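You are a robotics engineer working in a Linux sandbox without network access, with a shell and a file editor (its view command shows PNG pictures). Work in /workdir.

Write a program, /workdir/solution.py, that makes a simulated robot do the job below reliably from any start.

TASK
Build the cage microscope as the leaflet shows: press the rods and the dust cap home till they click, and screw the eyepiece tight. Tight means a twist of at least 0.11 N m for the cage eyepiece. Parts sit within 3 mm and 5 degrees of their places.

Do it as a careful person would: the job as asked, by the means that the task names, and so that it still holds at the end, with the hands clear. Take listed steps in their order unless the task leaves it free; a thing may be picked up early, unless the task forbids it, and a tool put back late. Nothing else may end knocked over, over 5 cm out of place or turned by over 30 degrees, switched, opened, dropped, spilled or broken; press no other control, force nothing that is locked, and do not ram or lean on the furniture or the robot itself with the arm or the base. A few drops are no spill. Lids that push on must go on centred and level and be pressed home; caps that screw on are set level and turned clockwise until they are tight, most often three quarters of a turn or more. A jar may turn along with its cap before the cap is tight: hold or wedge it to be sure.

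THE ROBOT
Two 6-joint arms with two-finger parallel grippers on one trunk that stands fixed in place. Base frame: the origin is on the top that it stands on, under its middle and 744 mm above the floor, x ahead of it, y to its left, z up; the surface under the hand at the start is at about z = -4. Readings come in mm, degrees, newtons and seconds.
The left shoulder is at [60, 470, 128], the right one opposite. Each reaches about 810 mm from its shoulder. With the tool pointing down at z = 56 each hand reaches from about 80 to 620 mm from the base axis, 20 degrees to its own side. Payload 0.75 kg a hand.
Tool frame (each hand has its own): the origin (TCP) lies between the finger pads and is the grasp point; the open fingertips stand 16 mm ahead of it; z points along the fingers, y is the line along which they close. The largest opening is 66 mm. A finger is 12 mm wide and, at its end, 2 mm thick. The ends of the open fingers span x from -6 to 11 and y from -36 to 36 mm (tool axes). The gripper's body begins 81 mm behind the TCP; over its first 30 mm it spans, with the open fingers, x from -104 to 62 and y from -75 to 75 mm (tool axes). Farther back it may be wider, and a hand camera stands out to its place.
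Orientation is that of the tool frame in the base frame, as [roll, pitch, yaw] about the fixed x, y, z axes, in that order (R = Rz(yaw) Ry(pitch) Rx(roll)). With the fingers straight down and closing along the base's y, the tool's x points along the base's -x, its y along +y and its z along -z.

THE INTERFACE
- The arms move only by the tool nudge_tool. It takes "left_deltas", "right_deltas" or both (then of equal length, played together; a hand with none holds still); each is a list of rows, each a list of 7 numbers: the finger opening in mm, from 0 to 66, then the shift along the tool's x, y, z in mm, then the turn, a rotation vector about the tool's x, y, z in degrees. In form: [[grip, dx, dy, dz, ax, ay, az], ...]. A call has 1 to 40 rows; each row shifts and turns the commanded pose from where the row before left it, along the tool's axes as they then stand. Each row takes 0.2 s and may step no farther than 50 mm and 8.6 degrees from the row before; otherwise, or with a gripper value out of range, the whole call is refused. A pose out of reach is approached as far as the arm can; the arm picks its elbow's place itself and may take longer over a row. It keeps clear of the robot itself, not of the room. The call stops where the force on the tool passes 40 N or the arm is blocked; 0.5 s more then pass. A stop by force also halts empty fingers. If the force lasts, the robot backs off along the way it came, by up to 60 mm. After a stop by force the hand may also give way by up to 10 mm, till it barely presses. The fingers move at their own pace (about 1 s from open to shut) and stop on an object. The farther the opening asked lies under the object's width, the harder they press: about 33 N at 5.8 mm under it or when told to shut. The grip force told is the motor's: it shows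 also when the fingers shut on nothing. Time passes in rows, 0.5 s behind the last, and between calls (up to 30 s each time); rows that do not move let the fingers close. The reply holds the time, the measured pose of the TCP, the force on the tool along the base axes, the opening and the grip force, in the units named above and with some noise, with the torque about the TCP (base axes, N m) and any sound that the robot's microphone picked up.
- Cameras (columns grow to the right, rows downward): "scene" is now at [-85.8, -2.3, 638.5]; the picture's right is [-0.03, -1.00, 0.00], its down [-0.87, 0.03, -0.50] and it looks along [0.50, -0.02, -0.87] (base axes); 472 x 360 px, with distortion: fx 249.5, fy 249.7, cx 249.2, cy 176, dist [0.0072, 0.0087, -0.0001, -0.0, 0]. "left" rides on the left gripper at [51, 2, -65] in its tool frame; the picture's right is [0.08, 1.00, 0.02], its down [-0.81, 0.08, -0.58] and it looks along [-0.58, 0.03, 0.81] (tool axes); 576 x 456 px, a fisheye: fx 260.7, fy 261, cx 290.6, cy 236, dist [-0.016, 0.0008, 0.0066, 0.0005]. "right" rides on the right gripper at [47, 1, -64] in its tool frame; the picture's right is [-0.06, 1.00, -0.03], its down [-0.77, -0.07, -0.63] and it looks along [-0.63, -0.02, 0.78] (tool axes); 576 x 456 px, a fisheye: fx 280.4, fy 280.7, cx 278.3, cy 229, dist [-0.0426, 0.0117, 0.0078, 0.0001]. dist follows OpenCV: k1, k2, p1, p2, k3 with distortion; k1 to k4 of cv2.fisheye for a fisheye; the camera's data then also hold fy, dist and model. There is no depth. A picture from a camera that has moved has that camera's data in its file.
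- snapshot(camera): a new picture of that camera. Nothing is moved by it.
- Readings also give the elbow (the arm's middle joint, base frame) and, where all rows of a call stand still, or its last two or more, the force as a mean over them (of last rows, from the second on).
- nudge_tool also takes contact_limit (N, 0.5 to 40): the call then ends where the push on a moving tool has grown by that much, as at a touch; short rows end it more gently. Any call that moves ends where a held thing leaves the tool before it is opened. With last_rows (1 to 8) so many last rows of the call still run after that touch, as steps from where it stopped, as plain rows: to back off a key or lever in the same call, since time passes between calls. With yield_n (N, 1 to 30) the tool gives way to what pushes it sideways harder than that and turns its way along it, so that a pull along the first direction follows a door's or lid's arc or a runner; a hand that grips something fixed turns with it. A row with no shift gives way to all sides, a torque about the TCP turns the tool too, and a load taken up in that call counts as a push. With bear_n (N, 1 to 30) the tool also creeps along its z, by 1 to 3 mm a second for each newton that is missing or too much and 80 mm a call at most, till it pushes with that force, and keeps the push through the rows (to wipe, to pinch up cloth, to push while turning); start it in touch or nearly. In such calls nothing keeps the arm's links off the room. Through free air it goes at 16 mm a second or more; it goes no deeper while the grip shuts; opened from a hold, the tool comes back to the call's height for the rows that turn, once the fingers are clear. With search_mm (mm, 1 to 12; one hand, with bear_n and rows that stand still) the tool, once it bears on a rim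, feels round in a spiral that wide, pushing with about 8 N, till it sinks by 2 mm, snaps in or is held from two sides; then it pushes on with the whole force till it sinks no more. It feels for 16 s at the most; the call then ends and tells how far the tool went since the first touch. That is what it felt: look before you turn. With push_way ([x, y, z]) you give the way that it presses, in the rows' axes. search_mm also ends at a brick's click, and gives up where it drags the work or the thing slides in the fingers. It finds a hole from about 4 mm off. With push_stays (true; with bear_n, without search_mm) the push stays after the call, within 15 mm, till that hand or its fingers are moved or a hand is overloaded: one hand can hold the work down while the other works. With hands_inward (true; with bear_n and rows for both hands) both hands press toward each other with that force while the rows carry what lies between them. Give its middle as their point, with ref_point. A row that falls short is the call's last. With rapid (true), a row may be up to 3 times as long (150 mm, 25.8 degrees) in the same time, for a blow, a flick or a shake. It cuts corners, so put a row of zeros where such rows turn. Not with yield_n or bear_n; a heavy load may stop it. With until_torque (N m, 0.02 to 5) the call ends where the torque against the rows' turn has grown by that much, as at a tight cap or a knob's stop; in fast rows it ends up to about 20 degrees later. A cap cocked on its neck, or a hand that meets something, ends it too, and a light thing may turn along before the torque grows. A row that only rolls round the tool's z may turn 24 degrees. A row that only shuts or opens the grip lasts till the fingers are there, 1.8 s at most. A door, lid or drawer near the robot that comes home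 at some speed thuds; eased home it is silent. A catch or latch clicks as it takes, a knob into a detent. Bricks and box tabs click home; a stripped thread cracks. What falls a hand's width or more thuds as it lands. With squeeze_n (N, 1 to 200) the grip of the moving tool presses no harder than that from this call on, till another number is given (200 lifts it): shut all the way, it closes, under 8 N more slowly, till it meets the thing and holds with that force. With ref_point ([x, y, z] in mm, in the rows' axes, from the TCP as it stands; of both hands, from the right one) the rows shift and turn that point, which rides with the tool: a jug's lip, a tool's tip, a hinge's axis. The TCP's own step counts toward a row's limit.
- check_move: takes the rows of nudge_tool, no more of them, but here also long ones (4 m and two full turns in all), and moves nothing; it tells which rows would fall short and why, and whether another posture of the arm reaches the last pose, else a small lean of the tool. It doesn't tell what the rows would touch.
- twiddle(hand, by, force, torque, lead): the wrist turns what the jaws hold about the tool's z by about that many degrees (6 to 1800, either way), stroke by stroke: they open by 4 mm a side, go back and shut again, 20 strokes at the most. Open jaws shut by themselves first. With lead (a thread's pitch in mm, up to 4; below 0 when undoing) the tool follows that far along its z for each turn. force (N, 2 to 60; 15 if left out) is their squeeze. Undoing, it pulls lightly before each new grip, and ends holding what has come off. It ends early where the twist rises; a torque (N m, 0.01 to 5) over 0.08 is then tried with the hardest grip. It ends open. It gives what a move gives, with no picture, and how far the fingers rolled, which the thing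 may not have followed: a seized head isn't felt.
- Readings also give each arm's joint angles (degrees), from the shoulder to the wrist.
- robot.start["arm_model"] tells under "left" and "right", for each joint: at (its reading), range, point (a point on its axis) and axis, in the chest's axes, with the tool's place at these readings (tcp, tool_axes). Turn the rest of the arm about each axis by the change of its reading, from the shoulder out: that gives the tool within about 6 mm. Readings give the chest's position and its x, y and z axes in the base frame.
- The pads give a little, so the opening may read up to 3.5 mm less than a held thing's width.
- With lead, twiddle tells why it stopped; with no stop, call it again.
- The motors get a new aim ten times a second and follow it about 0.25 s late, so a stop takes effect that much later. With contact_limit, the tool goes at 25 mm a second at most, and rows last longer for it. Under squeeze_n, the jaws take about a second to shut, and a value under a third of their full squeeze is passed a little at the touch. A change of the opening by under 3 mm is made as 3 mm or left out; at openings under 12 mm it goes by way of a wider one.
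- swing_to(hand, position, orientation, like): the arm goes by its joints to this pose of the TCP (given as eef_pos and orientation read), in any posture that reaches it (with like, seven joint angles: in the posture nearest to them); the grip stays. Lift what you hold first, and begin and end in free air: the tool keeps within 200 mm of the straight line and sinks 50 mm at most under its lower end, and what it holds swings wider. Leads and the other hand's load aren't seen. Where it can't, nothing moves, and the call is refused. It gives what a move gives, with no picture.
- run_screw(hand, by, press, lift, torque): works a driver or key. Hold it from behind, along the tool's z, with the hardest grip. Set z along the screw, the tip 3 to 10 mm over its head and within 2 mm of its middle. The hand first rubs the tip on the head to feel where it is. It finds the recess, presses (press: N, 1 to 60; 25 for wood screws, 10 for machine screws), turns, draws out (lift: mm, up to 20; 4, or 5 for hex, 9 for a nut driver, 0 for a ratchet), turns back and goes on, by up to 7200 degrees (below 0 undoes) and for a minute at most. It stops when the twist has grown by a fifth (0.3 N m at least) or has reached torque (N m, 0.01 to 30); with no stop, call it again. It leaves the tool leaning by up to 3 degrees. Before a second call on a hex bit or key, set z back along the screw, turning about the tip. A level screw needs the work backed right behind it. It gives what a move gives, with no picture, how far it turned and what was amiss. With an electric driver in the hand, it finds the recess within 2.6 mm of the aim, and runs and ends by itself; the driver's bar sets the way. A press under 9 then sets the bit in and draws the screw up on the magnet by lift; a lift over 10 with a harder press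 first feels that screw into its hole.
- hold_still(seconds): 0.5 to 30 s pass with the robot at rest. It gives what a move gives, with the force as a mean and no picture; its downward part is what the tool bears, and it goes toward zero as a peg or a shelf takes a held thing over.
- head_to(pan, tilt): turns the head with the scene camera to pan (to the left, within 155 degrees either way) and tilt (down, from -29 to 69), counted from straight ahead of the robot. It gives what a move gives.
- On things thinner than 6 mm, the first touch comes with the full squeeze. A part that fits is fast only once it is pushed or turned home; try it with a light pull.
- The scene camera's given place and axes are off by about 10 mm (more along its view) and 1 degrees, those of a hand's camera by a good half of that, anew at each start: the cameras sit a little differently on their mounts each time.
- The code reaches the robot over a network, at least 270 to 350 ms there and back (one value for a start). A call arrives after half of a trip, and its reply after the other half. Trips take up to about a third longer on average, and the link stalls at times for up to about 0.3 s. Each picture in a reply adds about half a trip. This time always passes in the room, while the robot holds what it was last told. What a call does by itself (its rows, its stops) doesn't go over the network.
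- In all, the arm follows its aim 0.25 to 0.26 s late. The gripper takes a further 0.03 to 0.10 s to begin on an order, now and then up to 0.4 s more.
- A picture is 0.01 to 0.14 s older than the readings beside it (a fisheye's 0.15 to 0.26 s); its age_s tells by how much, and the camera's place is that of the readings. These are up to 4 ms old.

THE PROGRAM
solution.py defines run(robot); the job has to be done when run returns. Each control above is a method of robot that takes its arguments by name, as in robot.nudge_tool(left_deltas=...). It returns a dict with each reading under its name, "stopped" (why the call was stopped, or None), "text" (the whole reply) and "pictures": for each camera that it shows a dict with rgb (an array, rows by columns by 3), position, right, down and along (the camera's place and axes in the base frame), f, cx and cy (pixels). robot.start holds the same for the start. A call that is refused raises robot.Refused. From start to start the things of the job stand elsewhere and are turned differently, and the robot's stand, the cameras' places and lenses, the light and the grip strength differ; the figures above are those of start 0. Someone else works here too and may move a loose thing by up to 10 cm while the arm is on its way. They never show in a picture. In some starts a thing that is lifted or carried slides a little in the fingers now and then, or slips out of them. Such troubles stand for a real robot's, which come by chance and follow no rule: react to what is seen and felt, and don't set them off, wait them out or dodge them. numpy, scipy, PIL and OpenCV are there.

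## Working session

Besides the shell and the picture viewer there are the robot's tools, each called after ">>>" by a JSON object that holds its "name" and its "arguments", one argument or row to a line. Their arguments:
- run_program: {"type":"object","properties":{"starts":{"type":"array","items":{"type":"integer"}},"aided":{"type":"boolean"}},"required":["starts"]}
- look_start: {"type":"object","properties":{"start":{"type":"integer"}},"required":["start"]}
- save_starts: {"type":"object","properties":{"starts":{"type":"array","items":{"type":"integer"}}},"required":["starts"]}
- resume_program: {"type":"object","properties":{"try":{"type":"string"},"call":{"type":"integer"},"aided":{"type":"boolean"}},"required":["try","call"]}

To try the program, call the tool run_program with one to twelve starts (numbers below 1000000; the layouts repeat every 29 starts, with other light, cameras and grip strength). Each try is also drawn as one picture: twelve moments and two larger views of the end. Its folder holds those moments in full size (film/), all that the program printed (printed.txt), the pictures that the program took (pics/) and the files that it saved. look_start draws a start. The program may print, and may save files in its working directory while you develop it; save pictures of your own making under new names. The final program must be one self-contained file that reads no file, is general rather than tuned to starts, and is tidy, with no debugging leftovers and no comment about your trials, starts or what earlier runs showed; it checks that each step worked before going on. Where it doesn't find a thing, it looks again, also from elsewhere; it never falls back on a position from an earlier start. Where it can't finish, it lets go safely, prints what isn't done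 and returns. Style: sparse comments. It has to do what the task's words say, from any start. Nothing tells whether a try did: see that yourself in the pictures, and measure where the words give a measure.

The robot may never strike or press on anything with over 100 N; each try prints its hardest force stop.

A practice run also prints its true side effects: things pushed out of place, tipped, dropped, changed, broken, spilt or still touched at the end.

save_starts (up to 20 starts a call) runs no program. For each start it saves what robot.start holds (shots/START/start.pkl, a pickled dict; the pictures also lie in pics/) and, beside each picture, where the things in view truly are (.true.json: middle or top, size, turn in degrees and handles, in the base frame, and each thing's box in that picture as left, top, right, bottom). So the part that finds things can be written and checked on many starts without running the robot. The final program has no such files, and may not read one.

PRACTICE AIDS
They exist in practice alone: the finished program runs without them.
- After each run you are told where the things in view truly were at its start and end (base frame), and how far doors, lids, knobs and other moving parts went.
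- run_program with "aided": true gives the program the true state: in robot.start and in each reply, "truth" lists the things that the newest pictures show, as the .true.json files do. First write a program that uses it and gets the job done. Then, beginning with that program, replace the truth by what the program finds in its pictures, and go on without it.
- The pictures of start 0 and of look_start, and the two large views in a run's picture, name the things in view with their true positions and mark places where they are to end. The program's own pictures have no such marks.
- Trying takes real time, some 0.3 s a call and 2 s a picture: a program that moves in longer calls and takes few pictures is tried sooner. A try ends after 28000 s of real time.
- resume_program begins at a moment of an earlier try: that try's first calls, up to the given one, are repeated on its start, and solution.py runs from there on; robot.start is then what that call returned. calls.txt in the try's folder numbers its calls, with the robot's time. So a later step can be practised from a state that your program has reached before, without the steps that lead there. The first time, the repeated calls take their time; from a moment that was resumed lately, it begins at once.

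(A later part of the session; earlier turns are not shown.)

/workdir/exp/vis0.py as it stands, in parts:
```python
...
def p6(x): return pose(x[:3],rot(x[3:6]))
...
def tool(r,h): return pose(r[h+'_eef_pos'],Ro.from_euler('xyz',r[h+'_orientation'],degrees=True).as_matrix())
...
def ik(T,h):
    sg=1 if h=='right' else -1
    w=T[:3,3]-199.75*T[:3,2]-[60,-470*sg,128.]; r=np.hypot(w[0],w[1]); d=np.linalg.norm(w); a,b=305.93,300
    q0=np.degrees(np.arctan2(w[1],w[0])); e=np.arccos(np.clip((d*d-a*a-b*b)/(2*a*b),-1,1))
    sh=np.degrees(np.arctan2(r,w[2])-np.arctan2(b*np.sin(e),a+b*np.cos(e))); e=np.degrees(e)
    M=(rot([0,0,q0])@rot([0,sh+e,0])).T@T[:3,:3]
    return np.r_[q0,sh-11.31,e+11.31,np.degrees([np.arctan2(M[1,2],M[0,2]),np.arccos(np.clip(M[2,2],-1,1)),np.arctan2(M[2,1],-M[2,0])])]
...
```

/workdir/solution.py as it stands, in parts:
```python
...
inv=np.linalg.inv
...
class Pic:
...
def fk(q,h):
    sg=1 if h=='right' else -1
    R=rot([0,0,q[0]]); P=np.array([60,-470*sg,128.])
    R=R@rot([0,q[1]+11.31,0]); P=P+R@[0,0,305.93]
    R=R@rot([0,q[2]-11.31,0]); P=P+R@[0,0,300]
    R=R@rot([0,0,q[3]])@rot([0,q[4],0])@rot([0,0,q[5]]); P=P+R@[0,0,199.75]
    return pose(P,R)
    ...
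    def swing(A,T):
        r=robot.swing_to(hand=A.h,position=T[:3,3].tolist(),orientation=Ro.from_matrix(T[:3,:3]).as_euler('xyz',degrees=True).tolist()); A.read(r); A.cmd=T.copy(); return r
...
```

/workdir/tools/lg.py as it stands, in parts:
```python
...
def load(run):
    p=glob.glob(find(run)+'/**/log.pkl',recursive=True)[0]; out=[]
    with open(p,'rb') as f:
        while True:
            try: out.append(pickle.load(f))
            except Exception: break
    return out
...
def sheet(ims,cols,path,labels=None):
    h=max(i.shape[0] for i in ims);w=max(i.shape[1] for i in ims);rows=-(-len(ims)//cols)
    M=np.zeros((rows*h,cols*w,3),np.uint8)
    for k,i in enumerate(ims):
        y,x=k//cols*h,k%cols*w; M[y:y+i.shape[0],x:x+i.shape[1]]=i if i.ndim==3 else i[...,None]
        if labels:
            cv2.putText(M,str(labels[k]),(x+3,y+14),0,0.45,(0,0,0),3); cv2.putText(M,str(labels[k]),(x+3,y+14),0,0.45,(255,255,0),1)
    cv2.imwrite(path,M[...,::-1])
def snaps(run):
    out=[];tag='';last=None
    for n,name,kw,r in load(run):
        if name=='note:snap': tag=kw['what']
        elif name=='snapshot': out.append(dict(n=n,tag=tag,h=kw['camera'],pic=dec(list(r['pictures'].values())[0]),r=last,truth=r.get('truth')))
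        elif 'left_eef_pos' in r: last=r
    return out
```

```bash
cd /workdir
cat > src/a_base.py <<'E'
"""Builds the cage microscope with two arms, guided by the hand cameras."""
import cv2
import numpy as np
from numpy.linalg import inv, norm
from scipy import ndimage
from scipy.spatial import ConvexHull
from scipy.spatial.transform import Rotation


class Trouble(Exception):
    """A step did not work out."""


# ---------------------------------------------------------------- geometry

def rot(x=0., y=0., z=0.):
    T = np.eye(4)
    T[:3, :3] = cv2.Rodrigues(np.radians([x, y, z]))[0]
    return T


def shift(x=0., y=0., z=0.):
    T = np.eye(4)
    T[:3, 3] = x, y, z
    return T


def motion(v):
    return shift(*v[:3]) @ rot(*v[3:6])


def turn_of(T):
    return Rotation.from_matrix(T[:3, :3]).as_rotvec(degrees=True)


def apply(T, points):
    return np.asarray(points) @ T[:3, :3].T + T[:3, 3]


def between(A, B, t):
    T = A @ rot(*turn_of(inv(A) @ B) * t)
    T[:3, 3] = A[:3, 3] + t * (B[:3, 3] - A[:3, 3])
    return T


def heading(v):
    return np.degrees(np.arctan2(v[1], v[0]))


def wrap(angle, period=360):
    return (angle + period / 2) % period - period / 2


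def grid(*axes):
    return np.stack(np.meshgrid(*axes, indexing='ij'), -1)
E
cat > src/b_arm.py <<'E'
# ---------------------------------------------------------------- arms

UPPER, FORE, HAND, CRANK = 305.93, 300., 199.75, 11.31
LOW = np.array([-170, -100, 7, -168, 14, -168])
HIGH = np.array([170, 67, 150, 168, 121, 168])
STIFFNESS = np.array([4., 6.8, 7.2, 2.4, 2.4, 1.])  # N m per degree
OPEN = 66.


def links(q):
    """Frames of elbow, wrist and tool, seen from the shoulder."""
    elbow = rot(z=q[0]) @ rot(y=q[1] + CRANK) @ shift(z=UPPER)
    wrist = elbow @ rot(y=q[2] - CRANK) @ shift(z=FORE)
    return elbow, wrist, wrist @ rot(z=q[3]) @ rot(y=q[4]) @ rot(z=q[5]) @ shift(z=HAND)


def joints(T):
    w = T[:3, 3] - HAND * T[:3, 2]
    bend = np.arccos(np.clip((w @ w - UPPER ** 2 - FORE ** 2) / (2 * UPPER * FORE), -1, 1))
    lift = np.arctan2(np.hypot(*w[:2]), w[2]) - np.arctan2(FORE * np.sin(bend), UPPER + FORE * np.cos(bend))
    M = (rot(z=heading(w)) @ rot(y=np.degrees(lift + bend))).T @ T
    wrist = np.arctan2(M[1, 2], M[0, 2]), np.arccos(np.clip(M[2, 2], -1, 1)), np.arctan2(M[2, 1], -M[2, 0])
    return np.degrees([0, lift, bend, *wrist]) + [heading(w), -CRANK, CRANK, 0, 0, 0]


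def sag_and_friction(q):
    """Degrees by which the command has to lead each joint: against gravity, and to move it."""
    upper, fore = np.sin(np.radians([q[1] + CRANK, q[1] + q[2]]))
    R = rot(y=q[1] + q[2]) @ rot(z=q[3])
    hand = np.cross((R @ rot(y=q[4]))[:3, 2], [0, 0, -1])
    elbow = fore + .2 * hand[1]
    shoulder = 1.3 * upper + elbow
    sag = -np.array([0, .64 * shoulder, .58 * elbow, .4 * hand @ R[:3, 2], .35 * hand @ R[:3, 1], 0])
    return sag, np.array([.31, .1 + .34 * max(shoulder, .6), .47, .12, .11, .23])


class Arm:
    """One arm. Poses are in the table's frame, corrected by the calibration in `errors`."""

    # shoulder place and tilt, joint offsets, camera place and turn
    SPREAD = np.array([2, 2, 6, .4, .4, 2, 1, 1, 3, 3, 2, 4, 4, 4, .8, .8, .8])

    def __init__(self, robot, side):
        self.robot, self.side = robot, side
        self.sign = 1 if side == 'left' else -1
        self.shoulder = np.array([60., 470 * self.sign, 128])
        self.errors = np.zeros(len(self.SPREAD))
        self.read(robot.start)
        self.aim, self.grip = self.q.copy(), self.opening
        self.bracket = inv(shift(*self.shoulder) @ links(self.q)[2]) @ camera_pose(robot.start['pictures'][side])

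    def read(self, reply):
        T = shift(*(reply[self.side + '_eef_pos'] - self.shoulder))
        T[:3, :3] = Rotation.from_euler('xyz', reply[self.side + '_orientation'], degrees=True).as_matrix()
        self.q, self.reply = joints(T), reply
        self.opening = reply[self.side + '_opening']
        self.force = np.array(reply.get(self.side + '_mean force', reply[self.side + '_contact_force']))

    def mount(self):
        return shift(*(self.shoulder + self.errors[:3] + [0, 0, 4])) @ rot(*self.errors[3:5])

    def pose(self, q=None):
        return self.mount() @ links((self.q if q is None else q) + self.errors[5:11])[2]

    def eye(self):
        return shift(*self.errors[11:14]) @ self.bracket @ rot(*self.errors[14:])

    def solve(self, T):
        return joints(inv(self.mount()) @ T) - self.errors[5:11]

    def reaches(self, T, margin=0):
        q = self.solve(T)
        return bool((q > LOW + margin).all() and (q < HIGH - margin).all())

    def jacobian(self, q, point):
        """Millimetres that a point of the tool moves for a degree of each joint."""
        here = apply(self.pose(q), point)
        return np.array([apply(self.pose(q + .01 * e), point) - here for e in np.eye(6)]).T / .01

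    def send(self, aims, wait=1, **options):
        rows, last = [], self.aim
        for aim in aims:
            step = inv(links(last)[2]) @ links(aim)[2]
            n = int(max(norm(step[:3, 3]) / 45, norm(turn_of(step)) / 8, abs(aim - last).max() / 12)) + 1
            way = [links(q)[2] for q in np.linspace(last, aim, n + 1)]
            steps = [inv(A) @ B for A, B in zip(way, way[1:])]
            rows += [[float(v) for v in (self.grip, *D[:3, 3], *turn_of(D))] for D in steps]
            last = aim
        rows += [[float(self.grip), 0, 0, 0, 0, 0, 0]] * wait
        self.aim = last.copy()
        for i in range(0, len(rows), 40):
            self.read(self.robot.nudge_tool(**{self.side + '_deltas': rows[i:i + 40]}, **options))
            if self.reply['stopped']:
                self.aim = self.q + sag_and_friction(self.q)[0]
                raise Trouble(self.reply['stopped'])

    def follow(self, way, wait=1, **options):
        aims, last = [], self.q
        for q in way:
            sag, friction = sag_and_friction(q)
            aims.append(q + sag + friction * np.clip((q - last) / .08, -1, 1))
            last = np.clip(last, q - .08, q + .08)
        self.send(aims, wait, **options)

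    def line(self, T, step=12., start=None):
        A = self.pose() if start is None else start
        n = int(max(norm(T[:3, 3] - A[:3, 3]) / step, norm(turn_of(inv(A) @ T)) / 5)) + 1
        return [np.clip(self.solve(between(A, T, (i + 1) / n)), LOW - 3, HIGH + 2) for i in range(n)]

    def move(self, T, step=12., wait=1):
        self.follow(self.line(T, step), wait)

    def set_grip(self, opening, **options):
        self.grip = float(np.clip(opening, 0, OPEN))
        self.send([], 2, **options)

    def settle(self, T, point=(0, 0, 12), within=.5, height=1., tries=12):
        """Brings a point of the tool to its place in spite of the joints' sticking."""
        goal, urge = apply(T, point), np.zeros(3)
        for _ in range(tries):
            miss = goal - apply(self.pose(), point)
            if norm(miss[:2]) < within and abs(miss[2]) < height:
                break
            J = self.jacobian(self.q, point)[:, :3]
            options = []
            for used in ([0], [1], [2], [0, 1], [0, 2], [1, 2], [0, 1, 2]):
                weight = np.array([1 / within, 1 / within, 1 / height])
                step = np.zeros(3)
                step[used] = np.linalg.lstsq(J[:, used] * weight[:, None], miss * weight)[0]
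                options.append((norm((miss - J @ step) * weight) ** 2 + .4 * len(used), step))
            step = min(options, key=lambda o: o[0])[1]
            sag, friction = sag_and_friction(self.q)
            before, way = self.q, np.sign(step)
            urge = np.where(urge * way > 0, urge, 0)
            self.send([before + sag + np.r_[step + way * friction[:3] * .85 + urge, 0, 0, 0]], 1)
            stuck = (self.q - before)[:3] * way < .3 * abs(step)
            urge = np.where(stuck, urge + way * [.06, .15, .12], urge * .5)
        return norm((goal - apply(self.pose(), point))[:2])
E
cat > exp/dev.py <<'E'
import pickle, time, traceback
np.set_printoptions(suppress=True,precision=2,linewidth=200)
class Log:
    def __init__(s, robot):
        s.r=robot; s.start=robot.start; s.Refused=robot.Refused; s.n=0; s.last=robot.start
        s.f=open('log.pkl','wb'); s.dump('start',{},robot.start)
    def dump(s,name,kw,rep):
        rep=dict(rep)
        rep['pictures']={c:{**p,'rgb':cv2.imencode('.png',p['rgb'])[1]} for c,p in rep.get('pictures',{}).items()}
        pickle.dump((s.n,name,kw,rep),s.f); s.f.flush()
    def note(s,tag,**kw): pickle.dump((s.n,'note:'+tag,kw,{}),s.f); s.f.flush()
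    def __getattr__(s,name):
        def call(**kw):
            rep=getattr(s.r,name)(**kw); s.n+=1; s.last=rep; s.dump(name,kw,rep); return rep
        return call
E
cat > exp/cal0.py <<'E'
def camera_pose(p):
    U,_,V=np.linalg.svd(np.array([p['right'],p['down'],p['along']]).T); T=shift(*p['position']); T[:3,:3]=U@V; return T
def tool_at(p,az,lean,d=12): return shift(*p)@rot(z=az)@rot(y=180-lean)@shift(-2,0,-d)
def setup(robot):
    robot=Log(robot); L=Arm(robot,'left'); R=Arm(robot,'right')
    R.errors=np.array([-.8,.3,3.6,-.43,.06, 2.1,.47,-.03,-3.67,-3.01,1.7,-4.14,4.65,-4.44,-.3,1.26,-1.81])
    L.errors=np.array([1.8,1.1,0,-.1,0, 1.31,-.27,.47,-3.59,-.13,-.8,2.38,-1.73,-.28,-.06,-.57,.64])
    return robot,L,R
def jmove(A,T):
    assert A.reaches(T),(A.solve(T))
    q=A.solve(T); A.follow(np.linspace(A.q,q,int(abs(q-A.q).max()/6)+2)[1:])
def home(A): jmove(A,tool_at([330,470*A.sign,280],0,0))
def snap(A,tag):
    A.robot.note('snap',what=tag,T=A.pose(),eye=A.eye()); return A.robot.snapshot(camera=A.side)
def tr(robot,name): return [(t['centre'],t['yaw'],t['tilt']) for t in robot.last['truth'] if t['name']==name]
E
cat > exp/e5.py <<'E'
def run(robot):
    robot,L,R=setup(robot); th=robot.start['truth']
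    home(L);home(R)
    for name,A,az,lean,z in (('lamp puck',R,-30,35,18),('target cell',R,110,40,12),('long spacer tube',R,80,50,20),('dust cap',R,75,40,9),('head plate',R,32,35,8),('cage plate',R,85,35,8),('short spacer tube',L,-85,50,13),('objective cell',L,-90,45,12),('cage eyepiece',L,-51,0,13)):
      try:
        t=[t for t in th if t['name']==name][0]; c=t['centre']; T=tool_at([c[0],c[1],z],az,lean)
        print('==',name,A.solve(T))
        A.grip=66
        jmove(A,shift(z=190)@T); A.move(shift(z=35)@T,25); A.move(shift(z=3)@T,6); n=robot.n; e=A.settle(T,within=.35,tries=20); print('settle',e,robot.n-n,turn_of(inv(T)@A.pose()))
        snap(A,name+' open'); print(tr(robot,name))
        A.set_grip(0); print('opening',A.opening,t['size'],tr(robot,name)); snap(A,name+' shut'); print(tr(robot,name))
        A.move(shift(z=80)@T); print(tr(robot,name)); snap(A,name+' up'); print(tr(robot,name),A.pose()[:3,3]-T[:3,3])
        U=tool_at([c[0],c[1],150],az,lean-35); jmove(A,U); snap(A,name+' tilted'); print(tr(robot,name))
        jmove(A,shift(z=80)@T); A.move(shift(z=3)@T);n=robot.n; e=A.settle(shift(z=2)@T,within=.35,tries=20); print('settle',e,robot.n-n)
        A.move(T); A.set_grip(66); A.move(shift(z=190)@T,25); print(tr(robot,name))
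        if name=='cage plate': home(R)
      except Exception: traceback.print_exc()
E
cat src/a_base.py src/b_arm.py exp/dev.py exp/cal0.py exp/e5.py > solution.py
```

```text
(no output)
```

>>> {"name": "run_program", "arguments": {
  "starts": [0],
  "aided": true
}}

```text
start 0: the program ran to its end; ended at 648 s after 445 calls; force stops 0; side effects: wj cage plate1 is still touched; wj eyepiece is still touched; picture: runs/009_start0/film.png
truly, at the start (base frame, mm): cage base middle [292.0, -13.0, 9.0], turned 78.0 degrees; lamp puck middle [513.0, -328.0, 12.0], turned 165.0 degrees; cage plate middle [130.0, -213.0, 3.0], turned 85.0 degrees; target cell middle [173.0, -55.0, 6.0], turned 25.0 degrees; short spacer tube middle [480.0, 37.0, 7.0], turned -81.0 degrees; cage plate middle [209.0, -318.0, 3.0], turned 131.0 degrees; objective cell middle [404.0, 14.0, 6.0], turned -140.0 degrees; long spacer tube middle [324.0, -186.0, 13.0], turned -116.0 degrees; head plate middle [206.0, -151.0, 5.0], turned 122.0 degrees; cage rod middle [205.0, 215.0, 67.0], turned -163.0 degrees; cage rod middle [239.0, 184.0, 67.0], turned 69.0 degrees; cage rod middle [274.0, 153.0, 67.0], turned 59.0 degrees; cage rod middle [309.0, 122.0, 67.0], turned 88.0 degrees; cage eyepiece middle [534.0, 163.0, 12.0], turned -51.0 degrees; dust cap middle [428.0, -236.0, 4.0], turned 103.0 degrees; rod stand middle [257.0, 168.0, 11.0], turned -132.0 degrees
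truly, at the end (base frame, mm): cage base middle [292.0, -13.0, 9.0], turned 78.0 degrees; lamp puck middle [521.0, -332.0, 12.0], turned 171.0 degrees; cage plate middle [126.0, -214.0, 148.0], turned 86.0 degrees; target cell middle [176.0, -49.0, 6.0], turned 31.0 degrees; short spacer tube middle [480.0, 35.0, 7.0], turned -75.0 degrees; cage plate middle [209.0, -318.0, 3.0], turned 131.0 degrees; objective cell middle [404.0, 18.0, 6.0], turned -148.0 degrees; long spacer tube middle [324.0, -190.0, 13.0], turned -110.0 degrees; head plate middle [214.0, -154.0, 5.0], turned 121.0 degrees; cage rod middle [205.0, 215.0, 67.0], turned -163.0 degrees; cage rod middle [239.0, 184.0, 67.0], turned 69.0 degrees; cage rod middle [274.0, 153.0, 67.0], turned 59.0 degrees; cage rod middle [309.0, 122.0, 67.0], turned 88.0 degrees; cage eyepiece middle [534.0, 162.0, 96.0], turned -170.0 degrees; dust cap middle [428.0, -237.0, 4.0], turned 113.0 degrees; phase plate middle [433.0, 355.0, 25.0], turned -51.0 degrees
4687503 20 [  2.43 -12.2    6.65]
[([130.0, -213.0, 3.0], 85.0, 0), ([209.0, -318.0, 3.0], 131.0, 0)]
opening 55.4 [56.0, 56.0, 12.0] [([126.0, -210.0, 3.0], 80.0, 0), ([209.0, -318.0, 3.0], 131.0, 0)]
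[([126.0, -210.0, 3.0], 80.0, 0), ([209.0, -318.0, 3.0], 131.0, 0)]
[([131.0, -202.0, 96.0], 87.0, 9), ([209.0, -318.0, 3.0], 131.0, 0)]
[([132.0, -203.0, 96.0], 86.0, 9), ([209.0, -318.0, 3.0], 131.0, 0)] [ 5.49 11.07 94.75]
[([126.0, -214.0, 148.0], 87.0, 46), ([209.0, -318.0, 3.0], 131.0, 0)]
Traceback (most recent call last):
  File "solution.py", line 237, in run
    jmove(A,shift(z=80)@T); A.move(shift(z=3)@T);n=robot.n; e=A.settle(shift(z=2)@T,within=.35,tries=20); print('settle',e,robot.n-n)
    ~~~~~^^^^^^^^^^^^^^^^^
  File "solution.py", line 218, in jmove
    assert A.reaches(T),(A.solve(T))
           ~~~~~~~~~^^^
AssertionError: [ 64.07 -31.89 153.5   28.73  29.17 -40.01]
== short spacer tube [-35.43  40.97  83.38 -63.01  40.41  99.62]
settle 0.7399657325610802 20 [ 1.34  1.61 -0.4 ]
[([480.0, 37.0, 7.0], -81.0, 0)]
opening 35.9 [37.0, 37.0, 21.0] [([478.0, 37.0, 7.0], -80.0, 0)]
[([478.0, 37.0, 7.0], -80.0, 0)]
[([480.0, 36.0, 94.0], -80.0, 3)]
[([480.0, 36.0, 94.0], -80.0, 3)] [ 2.02 -1.06 89.54]
[([479.0, 40.0, 153.0], -78.0, 33)]
settle 0.5753100660176625 20
[([480.0, 35.0, 7.0], -75.0, 0)]
== objective cell [-43.38  35.31  91.49 -58.2   36.62  95.22]
settle 7.451552281820276 20 [ -0.91  -1.67 -11.6 ]
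[([404.0, 14.0, 6.0], -140.0, 0)]
opening 25.1 [26.0, 26.0, 19.0] [([392.0, 13.0, 6.0], -144.0, 0)]
[([392.0, 13.0, 6.0], -144.0, 0)]
[([404.0, 17.0, 90.0], -150.0, 7)]
[([404.0, 17.0, 90.0], -150.0, 7)] [ 1.93 -2.06 87.86]
[([403.0, 20.0, 153.0], -158.0, 36)]
settle 2.385537105404298 20
[([404.0, 18.0, 6.0], -148.0, 0)]
== cage eyepiece [-34.51  51.    48.63   3.67  80.35  18.59]
settle 0.7244018866611628 20 [ 0.94  2.05 -0.05]
[([534.0, 163.0, 12.0], -51.0, 90)]
opening 29.6 [31.0, 31.0, 41.0] [([533.0, 162.0, 12.0], -142.0, 90)]
[([533.0, 162.0, 12.0], -142.0, 90)]
[([534.0, 162.0, 96.0], -170.0, 87)]
[([534.0, 162.0, 96.0], -170.0, 87)] [ 0.61 -0.82 87.63]
Traceback (most recent call last):
  File "solution.py", line 236, in run
    U=tool_at([c[0],c[1],150],az,lean-35); jmove(A,U); snap(A,name+' tilted'); print(tr(robot,name))
                                           ~~~~~^^^^^
  File "solution.py", line 218, in jmove
    assert A.reaches(T),(A.solve(T))
           ~~~~~~~~~^^^
AssertionError: [-37.63  63.43  10.84  16.49 139.12  22.67]
```

```bash
cd /workdir; cut -c1-200 runs/009*/printed.txt | head -52; python3 -c "
import sys; sys.path.insert(0,'tools')
from lg import *
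S=[s for s in snaps(9) if s['tag'].split()[-1] in('open','up')]
def crop(s):
    y,x=(55,150) if s['h']=='right' else (115,175)
    return cv2.resize(s['pic']['rgb'][y:y+170,x:x+220][::-1,::-1],None,fx=2,fy=2,interpolation=cv2.INTER_CUBIC)
S=[s for s in S if s['tag'] not in ('lamp puck up','long spacer tube up')]
sheet([crop(s) for s in S],4,'v/a.png',[s['tag'] for s in S])
"
```

```text
== lamp puck [ 27.79  22.85 106.71 -44.4   44.34  93.03]
settle 3.7426138232734485 20 [-6.05  9.84 13.76]
[([513.0, -328.0, 12.0], 165.0, 0)]
opening 25.2 [26.0, 26.0, 31.0] [([513.0, -332.0, 13.0], 168.0, 4)]
[([513.0, -332.0, 13.0], 168.0, 5)]
[([514.0, -335.0, 97.0], 176.0, 11)]
[([514.0, -335.0, 97.0], 176.0, 11)] [ 2.16  1.71 85.77]
[([509.0, -333.0, 147.0], -179.0, 26)]
settle 3.522502598374823 20
[([521.0, -332.0, 12.0], 171.0, 0)]
== target cell [  58.87   14.99  124.9    75.74   33.83 -112.39]
settle 4.106003145043257 20 [-2.39 -7.48  1.08]
[([173.0, -55.0, 6.0], 25.0, 0)]
opening 24.2 [26.0, 26.0, 19.0] [([179.0, -53.0, 6.0], 28.0, 0)]
[([179.0, -53.0, 6.0], 28.0, 0)]
[([174.0, -51.0, 96.0], 29.0, 7)]
[([174.0, -51.0, 96.0], 29.0, 7)] [ 1.07  2.6  87.6 ]
[([174.0, -52.0, 155.0], 28.0, 40)]
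settle 1.584444904789699 20
[([176.0, -49.0, 6.0], 31.0, 0)]
== long spacer tube [  25.73   10.73  138.68  101.96   40.99 -141.53]
settle 4.960363801466101 20 [ -1.67 -10.92  17.26]
[([324.0, -186.0, 13.0], -116.0, 0)]
opening 37.0 [37.0, 37.0, 33.0] [([320.0, -186.0, 14.0], -119.0, 4)]
[([320.0, -186.0, 14.0], -119.0, 4)]
[([320.0, -193.0, 92.0], -113.0, 11)]
[([320.0, -193.0, 92.0], -113.0, 11)] [-0.01  2.18 86.94]
[([319.0, -198.0, 148.0], -117.0, 45)]
settle 7.425482833625496 20
[([324.0, -190.0, 13.0], -110.0, 0)]
== dust cap [  15.11   18.27  120.4    70.29   39.75 -113.72]
settle 5.570236300138212 20 [ -5.28 -18.87  21.12]
[([428.0, -236.0, 4.0], 103.0, 0)]
opening 31.0 [32.0, 32.0, 15.0] [([423.0, -234.0, 4.0], 98.0, 0)]
[([423.0, -234.0, 4.0], 98.0, 0)]
[([425.0, -240.0, 85.0], 109.0, 25)]
[([425.0, -240.0, 86.0], 109.0, 25)] [ 1.37  1.99 87.  ]
[([423.0, -246.0, 148.0], 128.0, 53)]
settle 5.596854935562179 20
[([428.0, -237.0, 4.0], 113.0, 0)]
== head plate [ 77.86   4.43 139.82 -66.52  29.91 108.56]
settle 7.711435033119504 20 [  2.27 -12.79 -17.24]
[([211.0, -149.0, 5.0], 124.0, 0)]
opening 45.7 [56.0, 56.0, 18.0] [([210.0, -147.0, 5.0], 124.0, 0)]
[([210.0, -147.0, 5.0], 124.0, 0)]
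[([205.0, -155.0, 78.0], 115.0, 13)]
[([205.0, -155.0, 78.0], 115.0, 13)] [-0.1   1.03 84.1 ]
[([200.0, -159.0, 146.0], 113.0, 46)]
settle 9.083775431736198 20
[([214.0, -154.0, 5.0], 121.0, 0)]
== cage plate [  64.14  -12.48  161.29  110.19   14.21 -124.  ]
settle 4.658150074687503 20 [  2.43 -12.2    6.65]
```

View /workdir/v/a.png

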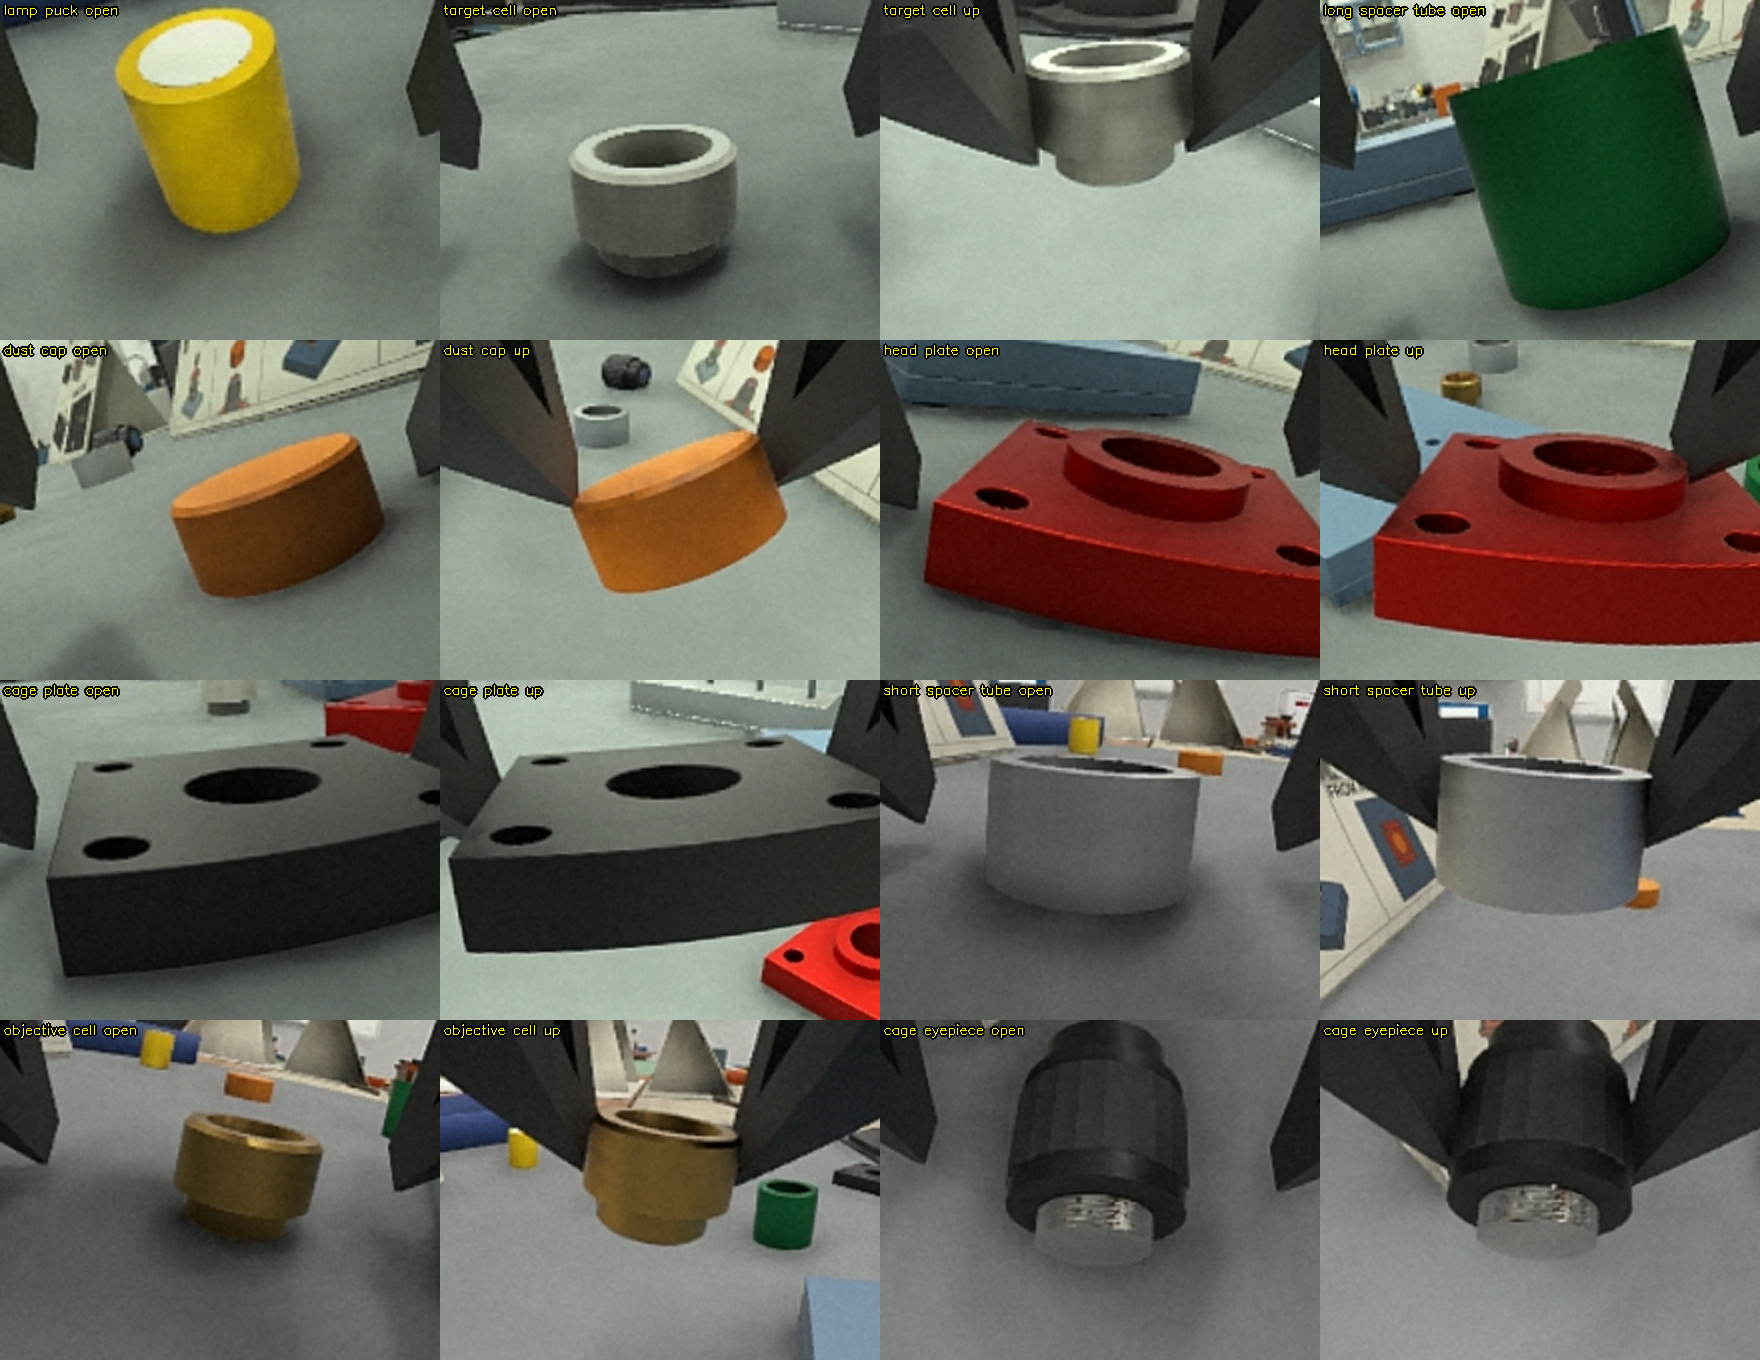

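```bash
cd /workdir; cat > tools/t8.py <<'E'
import sys; sys.path[:0]=['tools','exp']
from lg import *; from vis0 import *
np.set_printoptions(suppress=True,precision=2,linewidth=200,sign=' ',floatmode='fixed')
C={};H=sys.argv[2];a,b=int(sys.argv[3]),int(sys.argv[4])
for n,name,kw,r in load(sys.argv[1]):
    if name=='start':
        C={h:tool(r,h) for h in('left','right')}; st=r
    if name=='swing_to': C[kw['hand']]=pose(kw['position'],Ro.from_euler('xyz',kw['orientation'],degrees=True).as_matrix())
    if name=='nudge_tool':
        for h in C:
            for row in kw.get(h+'_deltas',[]): C[h]=C[h]@p6(np.array(row[1:]))
            if h+'_deltas' in kw and h==H and a<=n<=b:
                q=ik(tool(r,h),h); print(n,len(kw[h+'_deltas']),r['time_s'],q,ik(C[h],h)-q,[(k,r[k]) for k in r if k not in st and 'mean' not in k and 'allow' not in k])
E
python3 tools/t8.py 9 right 0 36
```

```text
2 15 6.4 [ -3.81 -17.13  97.00   5.40 101.79  -3.32] [ 0.77  0.07 -1.28 -1.14  0.93  0.84] []
3 13 9.8 [ 27.38   7.96  87.92 -27.68  69.65  66.57] [ 0.56  0.04 -0.43 -1.22 -0.12  0.64] []
4 8 12.3 [ 27.55  18.10 104.67 -39.07  47.59  86.42] [ 0.52  0.39  0.37 -1.31  0.54  0.92] []
5 8 14.9 [ 27.77  21.53 106.44 -42.95  44.13  91.83] [ 0.33  0.60  0.15 -1.32  0.43  0.90] []
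6 2 16.1 [ 27.78  22.05 106.46 -42.46  43.97  92.00] [-0.60  0.21 -0.04 -0.64  0.16 -0.17] []
7 2 17.4 [ 27.32  22.07 106.46 -41.78  43.33  91.81] [-0.34  0.15 -0.47 -0.83  0.65  0.19] []
8 2 18.6 [ 27.06  22.05 106.43 -40.74  43.16  91.42] [-0.35  0.08  0.13 -1.18  0.16  0.38] []
9 2 20.0 [ 26.86  22.10 106.44 -40.07  42.82  91.31] [-0.39  0.11  0.11 -0.81  0.35  0.11] []
10 2 21.2 [ 26.67  22.11 106.50 -39.42  42.25  91.23] [-0.41  0.12  0.21 -0.79  0.56  0.08] []
11 2 22.4 [ 26.36  22.15 106.49 -38.57  41.82  90.81] [-0.37 -1.04  0.24 -0.99  0.43  0.42] []
12 2 23.7 [ 26.14  21.44 106.47 -37.98  41.62  90.67] [-0.43 -1.08  0.46 -0.71  0.19  0.14] []
13 2 24.9 [ 25.88  21.41 106.92 -37.23  41.05  90.45] [-0.34 -0.06  0.13 -0.88  0.55  0.23] []
14 2 26.2 [ 25.64  21.42 106.85 -36.02  40.91  89.99] [-0.40 -0.09 -0.42 -1.33  0.12  0.46] []
15 2 27.4 [ 25.29  21.39 106.45 -35.01  40.52  89.42] [-0.33  0.00 -0.56 -1.14  0.36  0.58] []
16 2 28.7 [ 25.06  21.34 106.52 -34.33  40.06  89.46] [-0.40 -0.94  0.21 -0.80  0.42 -0.05] []
17 2 29.9 [ 24.85  21.30 106.75 -33.74  39.48  89.48] [-0.44 -0.94  0.18 -0.71  0.55 -0.02] []
18 2 31.1 [ 24.55  20.68 106.67 -32.73  39.39  88.95] [-0.39 -1.13  0.45 -1.12  0.05  0.52] []
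19 2 32.4 [ 24.29  20.69 106.87 -31.82  38.97  88.72] [-0.37 -0.12  0.26 -1.01  0.37  0.23] []
20 2 33.7 [ 24.05  20.67 106.85 -30.77  38.97  88.32] [-0.41 -0.08  0.26 -1.16 -0.05  0.40] []
21 2 34.9 [ 23.89  20.71 106.84 -29.94  38.74  88.17] [-0.49  0.01  0.23 -0.94  0.18  0.15] []
22 2 36.2 [ 23.60  20.72 107.09 -29.19  38.06  88.04] [-0.42 -1.00  0.14 -0.85  0.63  0.13] []
23 2 37.5 [ 23.47  20.21 107.19 -28.43  37.79  88.00] [-0.59 -1.13  0.10 -0.85  0.21  0.04] []
24 2 38.9 [ 23.04  20.28 107.05 -27.50  37.30  87.69] [-0.43 -0.23  0.20 -1.03  0.42  0.32] []
25 2 40.1 [ 22.64  20.29 107.07 -25.93  37.10  86.83] [-0.30 -0.99  0.47 -1.65  0.14  0.86] []
27 2 42.4 [ 22.65  20.20 107.08 -26.04  37.07  86.88] [-0.31 -0.90  0.46 -1.54  0.16  0.81] []
29 8 45.3 [ 27.36  14.01 101.22 -34.18  53.61  79.60] [ 0.68 -1.06 -0.38 -1.70  0.36  0.52] []
31 8 48.2 [ 14.62  22.96  70.00   5.24  88.59  45.03] [-0.05  0.15 -0.82 -1.02  0.16 -0.01] []
33 8 51.2 [ 27.61  14.09 101.40 -34.57  53.54  80.07] [ 0.43 -1.14  0.38 -1.31  0.21  0.51] []
34 8 53.6 [ 27.74  21.87 106.32 -43.10  44.06  92.19] [ 0.36  0.26  0.27 -1.17  0.50  0.54] []
35 2 54.9 [ 27.59  21.89 106.38 -42.46  43.57  92.06] [-0.40  0.06  0.20 -0.79  0.49  0.12] []
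36 2 56.1 [ 27.38  21.92 106.62 -41.95  43.05  92.16] [-0.44  0.00  0.18 -0.65  0.52 -0.10] []
```

```bash
cd /workdir; python3 - <<'E'
s=open('src/b_arm.py').read()
s=s.replace("""            self.send([before + sag + np.r_[step + way * friction[:3] * .85 + urge, 0, 0, 0]], 1)
""","""            self.send([np.r_[(before + sag)[:3] + step + way * friction[:3] * .85 + urge, self.aim[3:]]], 1)
""")
s=s.replace("""    def follow(self""","""    def swing(self, q):
        \"\"\"Goes to a posture by an absolute command, which also tells where the command stands.\"\"\"
        aim = q + sag_and_friction(q)[0]
        T = shift(*self.shoulder) @ links(aim)[2]
        angles = Rotation.from_matrix(T[:3, :3]).as_euler('xyz', degrees=True)
        like = np.insert(aim * [-self.sign, 1, 1, -self.sign, 1, -self.sign], 2, 0)
        self.read(self.robot.swing_to(hand=self.side, position=T[:3, 3].tolist(), orientation=angles.tolist(),
                                      like=like.tolist()))
        self.aim = aim

    def follow(self""")
open('src/b_arm.py','w').write(s)
s=open('exp/cal0.py').read()
s=s.replace("def home(A): jmove(A,tool_at([330,470*A.sign,280],0,0))","def home(A): A.swing(A.solve(tool_at([330,470*A.sign,280],0,0)))")
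open('exp/cal0.py','w').write(s)
s=open('exp/e5.py').read()
s=s.replace("('cage plate',R,85,35,8)","('cage plate',R,85,0,4)").replace("R,32,35,8","R,32,20,5").replace("lean-35)","abs(lean-35))")
s=s.replace("snap(A,name+' open'); print(tr(robot,name))","snap(A,name+' open')").replace("snap(A,name+' shut'); print(tr(robot,name))","snap(A,name+' shut')").replace("print(tr(robot,name)); snap(A,name+' up')","snap(A,name+' up')")
open('exp/e5.py','w').write(s)
E
cat src/a_base.py src/b_arm.py exp/dev.py exp/cal0.py exp/e5.py > solution.py
```

```text
(no output)
```

>>> {"name": "run_program", "arguments": {
  "starts": [0],
  "aided": true
}}

```text
start 0: the program ran to its end; ended at 486 s after 325 calls; force stops 2, the hardest at 43 N; side effects: the hand isn't clear of wj cage plate1; picture: runs/010_start0/film.png
truly, at the start (base frame, mm): cage base middle [292.0, -13.0, 9.0], turned 78.0 degrees; lamp puck middle [513.0, -328.0, 12.0], turned 165.0 degrees; cage plate middle [130.0, -213.0, 3.0], turned 85.0 degrees; target cell middle [173.0, -55.0, 6.0], turned 25.0 degrees; short spacer tube middle [480.0, 37.0, 7.0], turned -81.0 degrees; cage plate middle [209.0, -318.0, 3.0], turned 131.0 degrees; objective cell middle [404.0, 14.0, 6.0], turned -140.0 degrees; long spacer tube middle [324.0, -186.0, 13.0], turned -116.0 degrees; head plate middle [206.0, -151.0, 5.0], turned 122.0 degrees; cage rod middle [205.0, 215.0, 67.0], turned -163.0 degrees; cage rod middle [239.0, 184.0, 67.0], turned 69.0 degrees; cage rod middle [274.0, 153.0, 67.0], turned 59.0 degrees; cage rod middle [309.0, 122.0, 67.0], turned 88.0 degrees; cage eyepiece middle [534.0, 163.0, 12.0], turned -51.0 degrees; dust cap middle [428.0, -236.0, 4.0], turned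 103.0 degrees; rod stand middle [257.0, 168.0, 11.0], turned -132.0 degrees
truly, at the end (base frame, mm): cage base middle [292.0, -13.0, 9.0], turned 78.0 degrees; lamp puck middle [510.0, -334.0, 12.0], turned 162.0 degrees; cage plate middle [130.0, -213.0, 3.0], turned 85.0 degrees; target cell middle [173.0, -55.0, 6.0], turned 30.0 degrees; short spacer tube middle [480.0, 36.0, 7.0], turned -81.0 degrees; cage plate middle [209.0, -318.0, 3.0], turned 131.0 degrees; objective cell middle [403.0, 8.0, 6.0], turned -145.0 degrees; long spacer tube middle [322.0, -186.0, 13.0], turned -115.0 degrees; head plate middle [206.0, -151.0, 5.0], turned 122.0 degrees; cage rod middle [205.0, 215.0, 67.0], turned -163.0 degrees; cage rod middle [239.0, 184.0, 67.0], turned 69.0 degrees; cage rod middle [274.0, 153.0, 67.0], turned 59.0 degrees; cage rod middle [309.0, 122.0, 67.0], turned 88.0 degrees; cage eyepiece middle [530.0, 167.0, 12.0], turned 38.0 degrees; dust cap middle [425.0, -235.0, 4.0], turned 103.0 degrees; phase plate middle [433.0, 355.0, 25.0], turned -51.0 degrees
                               ~~~~~~~~^^^^^^^^^^^^^^^^^^^^^^^
  File "solution.py", line 200, in settle
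    self.send([np.r_[(before + sag)[:3] + step + way * friction[:3] * .85 + urge, self.aim[3:]]], 1)
    ~~~~~~~~~^^^^^^^^^^^^^^^^^^^^^^^^^^^^^^^^^^^^^^^^^^^^^^^^^^^^^^^^^^^^^^^^^^^^^^^^^^^^^^^^^^^^^^^
  File "solution.py", line 150, in send
    raise Trouble(self.reply['stopped'])
<run_path>.Trouble: stopped in row 2 (right hand): the force on the tool passed its limit at 42 N (the readings are from after the stop); the commanded pose is now the measured one
== cage plate [ 72.54  -0.26 136.31   3.75  46.08 -12.12]
Traceback (most recent call last):
  File "solution.py", line 242, in run
    jmove(A,shift(z=190)@T); A.move(shift(z=35)@T,25); A.move(shift(z=3)@T,6); n=robot.n; e=A.settle(T,within=.35,tries=20); print('settle',e,robot.n-n,turn_of(inv(T)@A.pose()))
                                                                                            ~~~~~~~~^^^^^^^^^^^^^^^^^^^^^^^
  File "solution.py", line 200, in settle
    self.send([np.r_[(before + sag)[:3] + step + way * friction[:3] * .85 + urge, self.aim[3:]]], 1)
    ~~~~~~~~~^^^^^^^^^^^^^^^^^^^^^^^^^^^^^^^^^^^^^^^^^^^^^^^^^^^^^^^^^^^^^^^^^^^^^^^^^^^^^^^^^^^^^^^
  File "solution.py", line 150, in send
    raise Trouble(self.reply['stopped'])
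<run_path>.Trouble: stopped in row 2 (right hand): the force on the tool passed its limit at 43 N (the readings are from after the stop); the commanded pose is now the measured one
== short spacer tube [-35.43  40.97  83.38 -63.01  40.41  99.62]
settle 0.7311818892162716 20 [ 0.    0.23 -0.09]
opening 36.0 [37.0, 37.0, 21.0] [([479.0, 37.0, 7.0], -81.0, 0)]
[([480.0, 35.0, 87.0], -81.0, 0)] [ 1.91 -2.33 79.61]
[([481.0, 36.0, 136.0], -80.0, 35)]
settle 2.1753360262314105 20
[([480.0, 36.0, 7.0], -81.0, 0)]
== objective cell [-43.38  35.31  91.49 -58.2   36.62  95.22]
settle 8.829972657781637 20 [-1.36 -1.41 -3.29]
opening 24.2 [26.0, 26.0, 19.0] [([408.0, 15.0, 6.0], -142.0, 0)]
[([404.0, 7.0, 86.0], -144.0, 1)] [ 2.4  -1.65 76.94]
[([405.0, 7.0, 142.0], -149.0, 35)]
settle 0.10736960124344341 12
[([403.0, 8.0, 6.0], -145.0, 0)]
== cage eyepiece [-34.51  51.    48.63   3.67  80.35  18.59]
settle 6.06432683305591 20 [-0.05 -0.27  0.19]
opening 29.6 [31.0, 31.0, 41.0] [([535.0, 164.0, 12.0], 37.0, 90)]
[([531.0, 167.0, 92.0], 33.0, 91)] [ 2.37 -1.41 79.67]
[([530.0, 167.0, 142.0], 116.0, 56)]
settle 1.9923666808240825 20
[([530.0, 167.0, 12.0], 38.0, 90)]
```

```bash
cd /workdir; cut -c1-130 runs/010*/printed.txt | head -36; python3 tools/t8.py 10 right 3 30
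```

```text
== lamp puck [ 27.79  22.85 106.71 -44.4   44.34  93.03]
settle 0.06851920227820019 6 [ 0.03  0.16 -0.05]
opening 24.2 [26.0, 26.0, 31.0] [([510.0, -334.0, 12.0], 162.0, 0)]
[([508.0, -335.0, 91.0], 162.0, 0)] [-0.94 -0.57 79.  ]
[([506.0, -334.0, 143.0], 166.0, 35)]
settle 0.1622980581845204 4
[([510.0, -334.0, 12.0], 162.0, 0)]
== target cell [  58.87   14.99  124.9    75.74   33.83 -112.39]
settle 3.947350906501109 20 [-0.3  -0.76 -0.94]
opening 24.2 [26.0, 26.0, 19.0] [([173.0, -55.0, 6.0], 26.0, 0)]
[([173.0, -54.0, 88.0], 26.0, 2)] [-0.27  0.95 79.16]
[([171.0, -54.0, 147.0], 25.0, 36)]
settle 0.21168356944863834 9
[([173.0, -55.0, 6.0], 30.0, 0)]
== long spacer tube [  25.73   10.73  138.68  101.96   40.99 -141.53]
settle 0.3257402088527292 1 [-0.1   0.    0.06]
opening 35.0 [37.0, 37.0, 33.0] [([322.0, -185.0, 14.0], -115.0, 2)]
[([320.0, -187.0, 92.0], -115.0, 2)] [-1.22 -0.68 79.8 ]
[([320.0, -190.0, 142.0], -118.0, 35)]
settle 1.317778962044639 20
[([322.0, -186.0, 13.0], -115.0, 0)]
== dust cap [  15.11   18.27  120.4    70.29   39.75 -113.72]
settle 0.2531520360295491 6 [-0.06  0.09  0.14]
opening 30.4 [32.0, 32.0, 15.0] [([424.0, -235.0, 4.0], 103.0, 0)]
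[([424.0, -236.0, 84.0], 103.0, 0)] [ 0.05 -0.37 79.67]
[([424.0, -237.0, 143.0], 108.0, 35)]
settle 0.3296073358321828 11
[([425.0, -235.0, 4.0], 103.0, 0)]
== head plate [ 70.7    5.5  131.46 -23.19  32.49  61.16]
Traceback (most recent call last):
  File "solution.py", line 242, in run
    jmove(A,shift(z=190)@T); A.move(shift(z=35)@T,25); A.move(shift(z=3)@T,6); n=robot.n; e=A.settle(T,within=.35,tries=20); print
                                                                                            ~~~~~~~~^^^^^^^^^^^^^^^^^^^^^^^
  File "solution.py", line 200, in settle
    self.send([np.r_[(before + sag)[:3] + step + way * friction[:3] * .85 + urge, self.aim[3:]]], 1)
    ~~~~~~~~~^^^^^^^^^^^^^^^^^^^^^^^^^^^^^^^^^^^^^^^^^^^^^^^^^^^^^^^^^^^^^^^^^^^^^^^^^^^^^^^^^^^^^^^
3 13 7.4 [ 27.77   8.38  88.49 -28.30  70.01  66.86] [ 0.17 -0.38 -1.00 -0.61 -0.47  0.36] []
4 8 9.9 [ 27.97  18.88 105.26 -39.98  48.12  87.01] [-0.23 -0.39 -0.22 -0.39  0.02  0.32] []
5 7 12.1 [ 27.57  22.55 106.78 -43.72  44.30  92.19] [-0.09 -0.42 -0.19 -0.55  0.27  0.54] []
6 2 13.4 [ 27.60  22.85 106.78 -44.34  44.33  92.98] [ 0.31 -0.48 -1.08  0.07  0.24 -0.25] []
7 2 14.6 [ 27.65  22.87 106.42 -44.07  44.75  92.91] [ 0.39 -1.01 -0.71 -0.20 -0.19 -0.18] []
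8 2 15.8 [ 27.70  22.97 106.48 -44.38  44.16  92.93] [ 0.45 -0.44 -0.54  0.11  0.41 -0.20] []
9 2 17.1 [ 27.76  23.04 106.77 -44.32  44.36  92.85] [ 0.27 -1.78 -0.05  0.05  0.21 -0.13] []
10 2 18.3 [ 27.73  22.97 106.64 -44.46  44.55  92.92] [ 0.03 -1.79 -0.83  0.19  0.01 -0.19] []
11 2 19.6 [ 27.74  22.95 106.65 -44.18  44.31  92.80] [ 0.38 -1.66 -0.48 -0.09  0.26 -0.07] []
13 2 22.0 [ 27.83  22.98 106.58 -44.28  44.49  92.92] [ 0.29 -1.68 -0.41  0.01  0.07 -0.20] []
15 8 24.9 [ 27.74  14.49 102.11 -35.69  53.85  80.43] [-0.33 -1.54 -1.27  0.05  0.12 -0.31] []
17 8 27.9 [ 14.88  23.57  70.24   4.04  88.80  45.05] [-0.32 -0.46 -1.06  0.17 -0.05 -0.03] []
19 8 30.9 [ 27.78  14.34 102.28 -35.51  53.59  80.53] [ 0.25 -1.39 -0.50 -0.37  0.16  0.04] []
20 8 33.3 [ 27.85  22.36 106.75 -43.56  44.55  91.95] [-0.03 -0.23 -0.16 -0.71  0.01  0.78] []
21 2 34.5 [ 27.65  22.48 106.51 -43.61  44.65  92.10] [-0.24 -0.34 -0.88 -0.66 -0.09  0.63] []
22 2 35.8 [ 27.64  22.58 106.48 -43.94  44.80  92.36] [ 0.34 -0.47 -0.45 -0.34 -0.23  0.37] []
23 2 37.0 [ 27.66  22.61 106.51 -43.97  44.77  92.43] [ 0.48 -0.41 -0.50 -0.30 -0.21  0.30] []
24 2 38.3 [ 27.78  22.59 106.52 -43.82  44.74  92.42] [ 0.41 -0.97 -0.49 -0.45 -0.18  0.31] []
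25 2 39.5 [ 27.77  22.90 106.65 -44.28  44.41  92.96] [ 0.06 -0.42  0.05 -0.38 -0.16  0.30] []
26 2 41.4 [ 27.77  22.91 106.65 -44.28  44.46  92.88] [ 0.06 -0.42  0.05 -0.38 -0.21  0.38] []
27 9 44.1 [ 27.44   8.09  88.66 -28.76  69.91  67.12] [-0.12 -1.30 -1.17  0.09 -0.15 -0.36] []
28 24 49.7 [ 58.73  -4.98 108.53  41.35  56.21 -67.64] [ 0.37 -1.20 -0.41  0.06  0.08 -0.19] []
29 8 52.1 [ 59.05   9.77 123.12  64.77  36.60 -99.83] [ 0.12 -0.31  0.42  1.52 -0.24 -1.33] []
30 7 54.4 [  58.78   14.31  124.49   74.63   34.58 -111.25] [-0.22 -0.09  0.37  0.49 -0.59 -0.34] []
```

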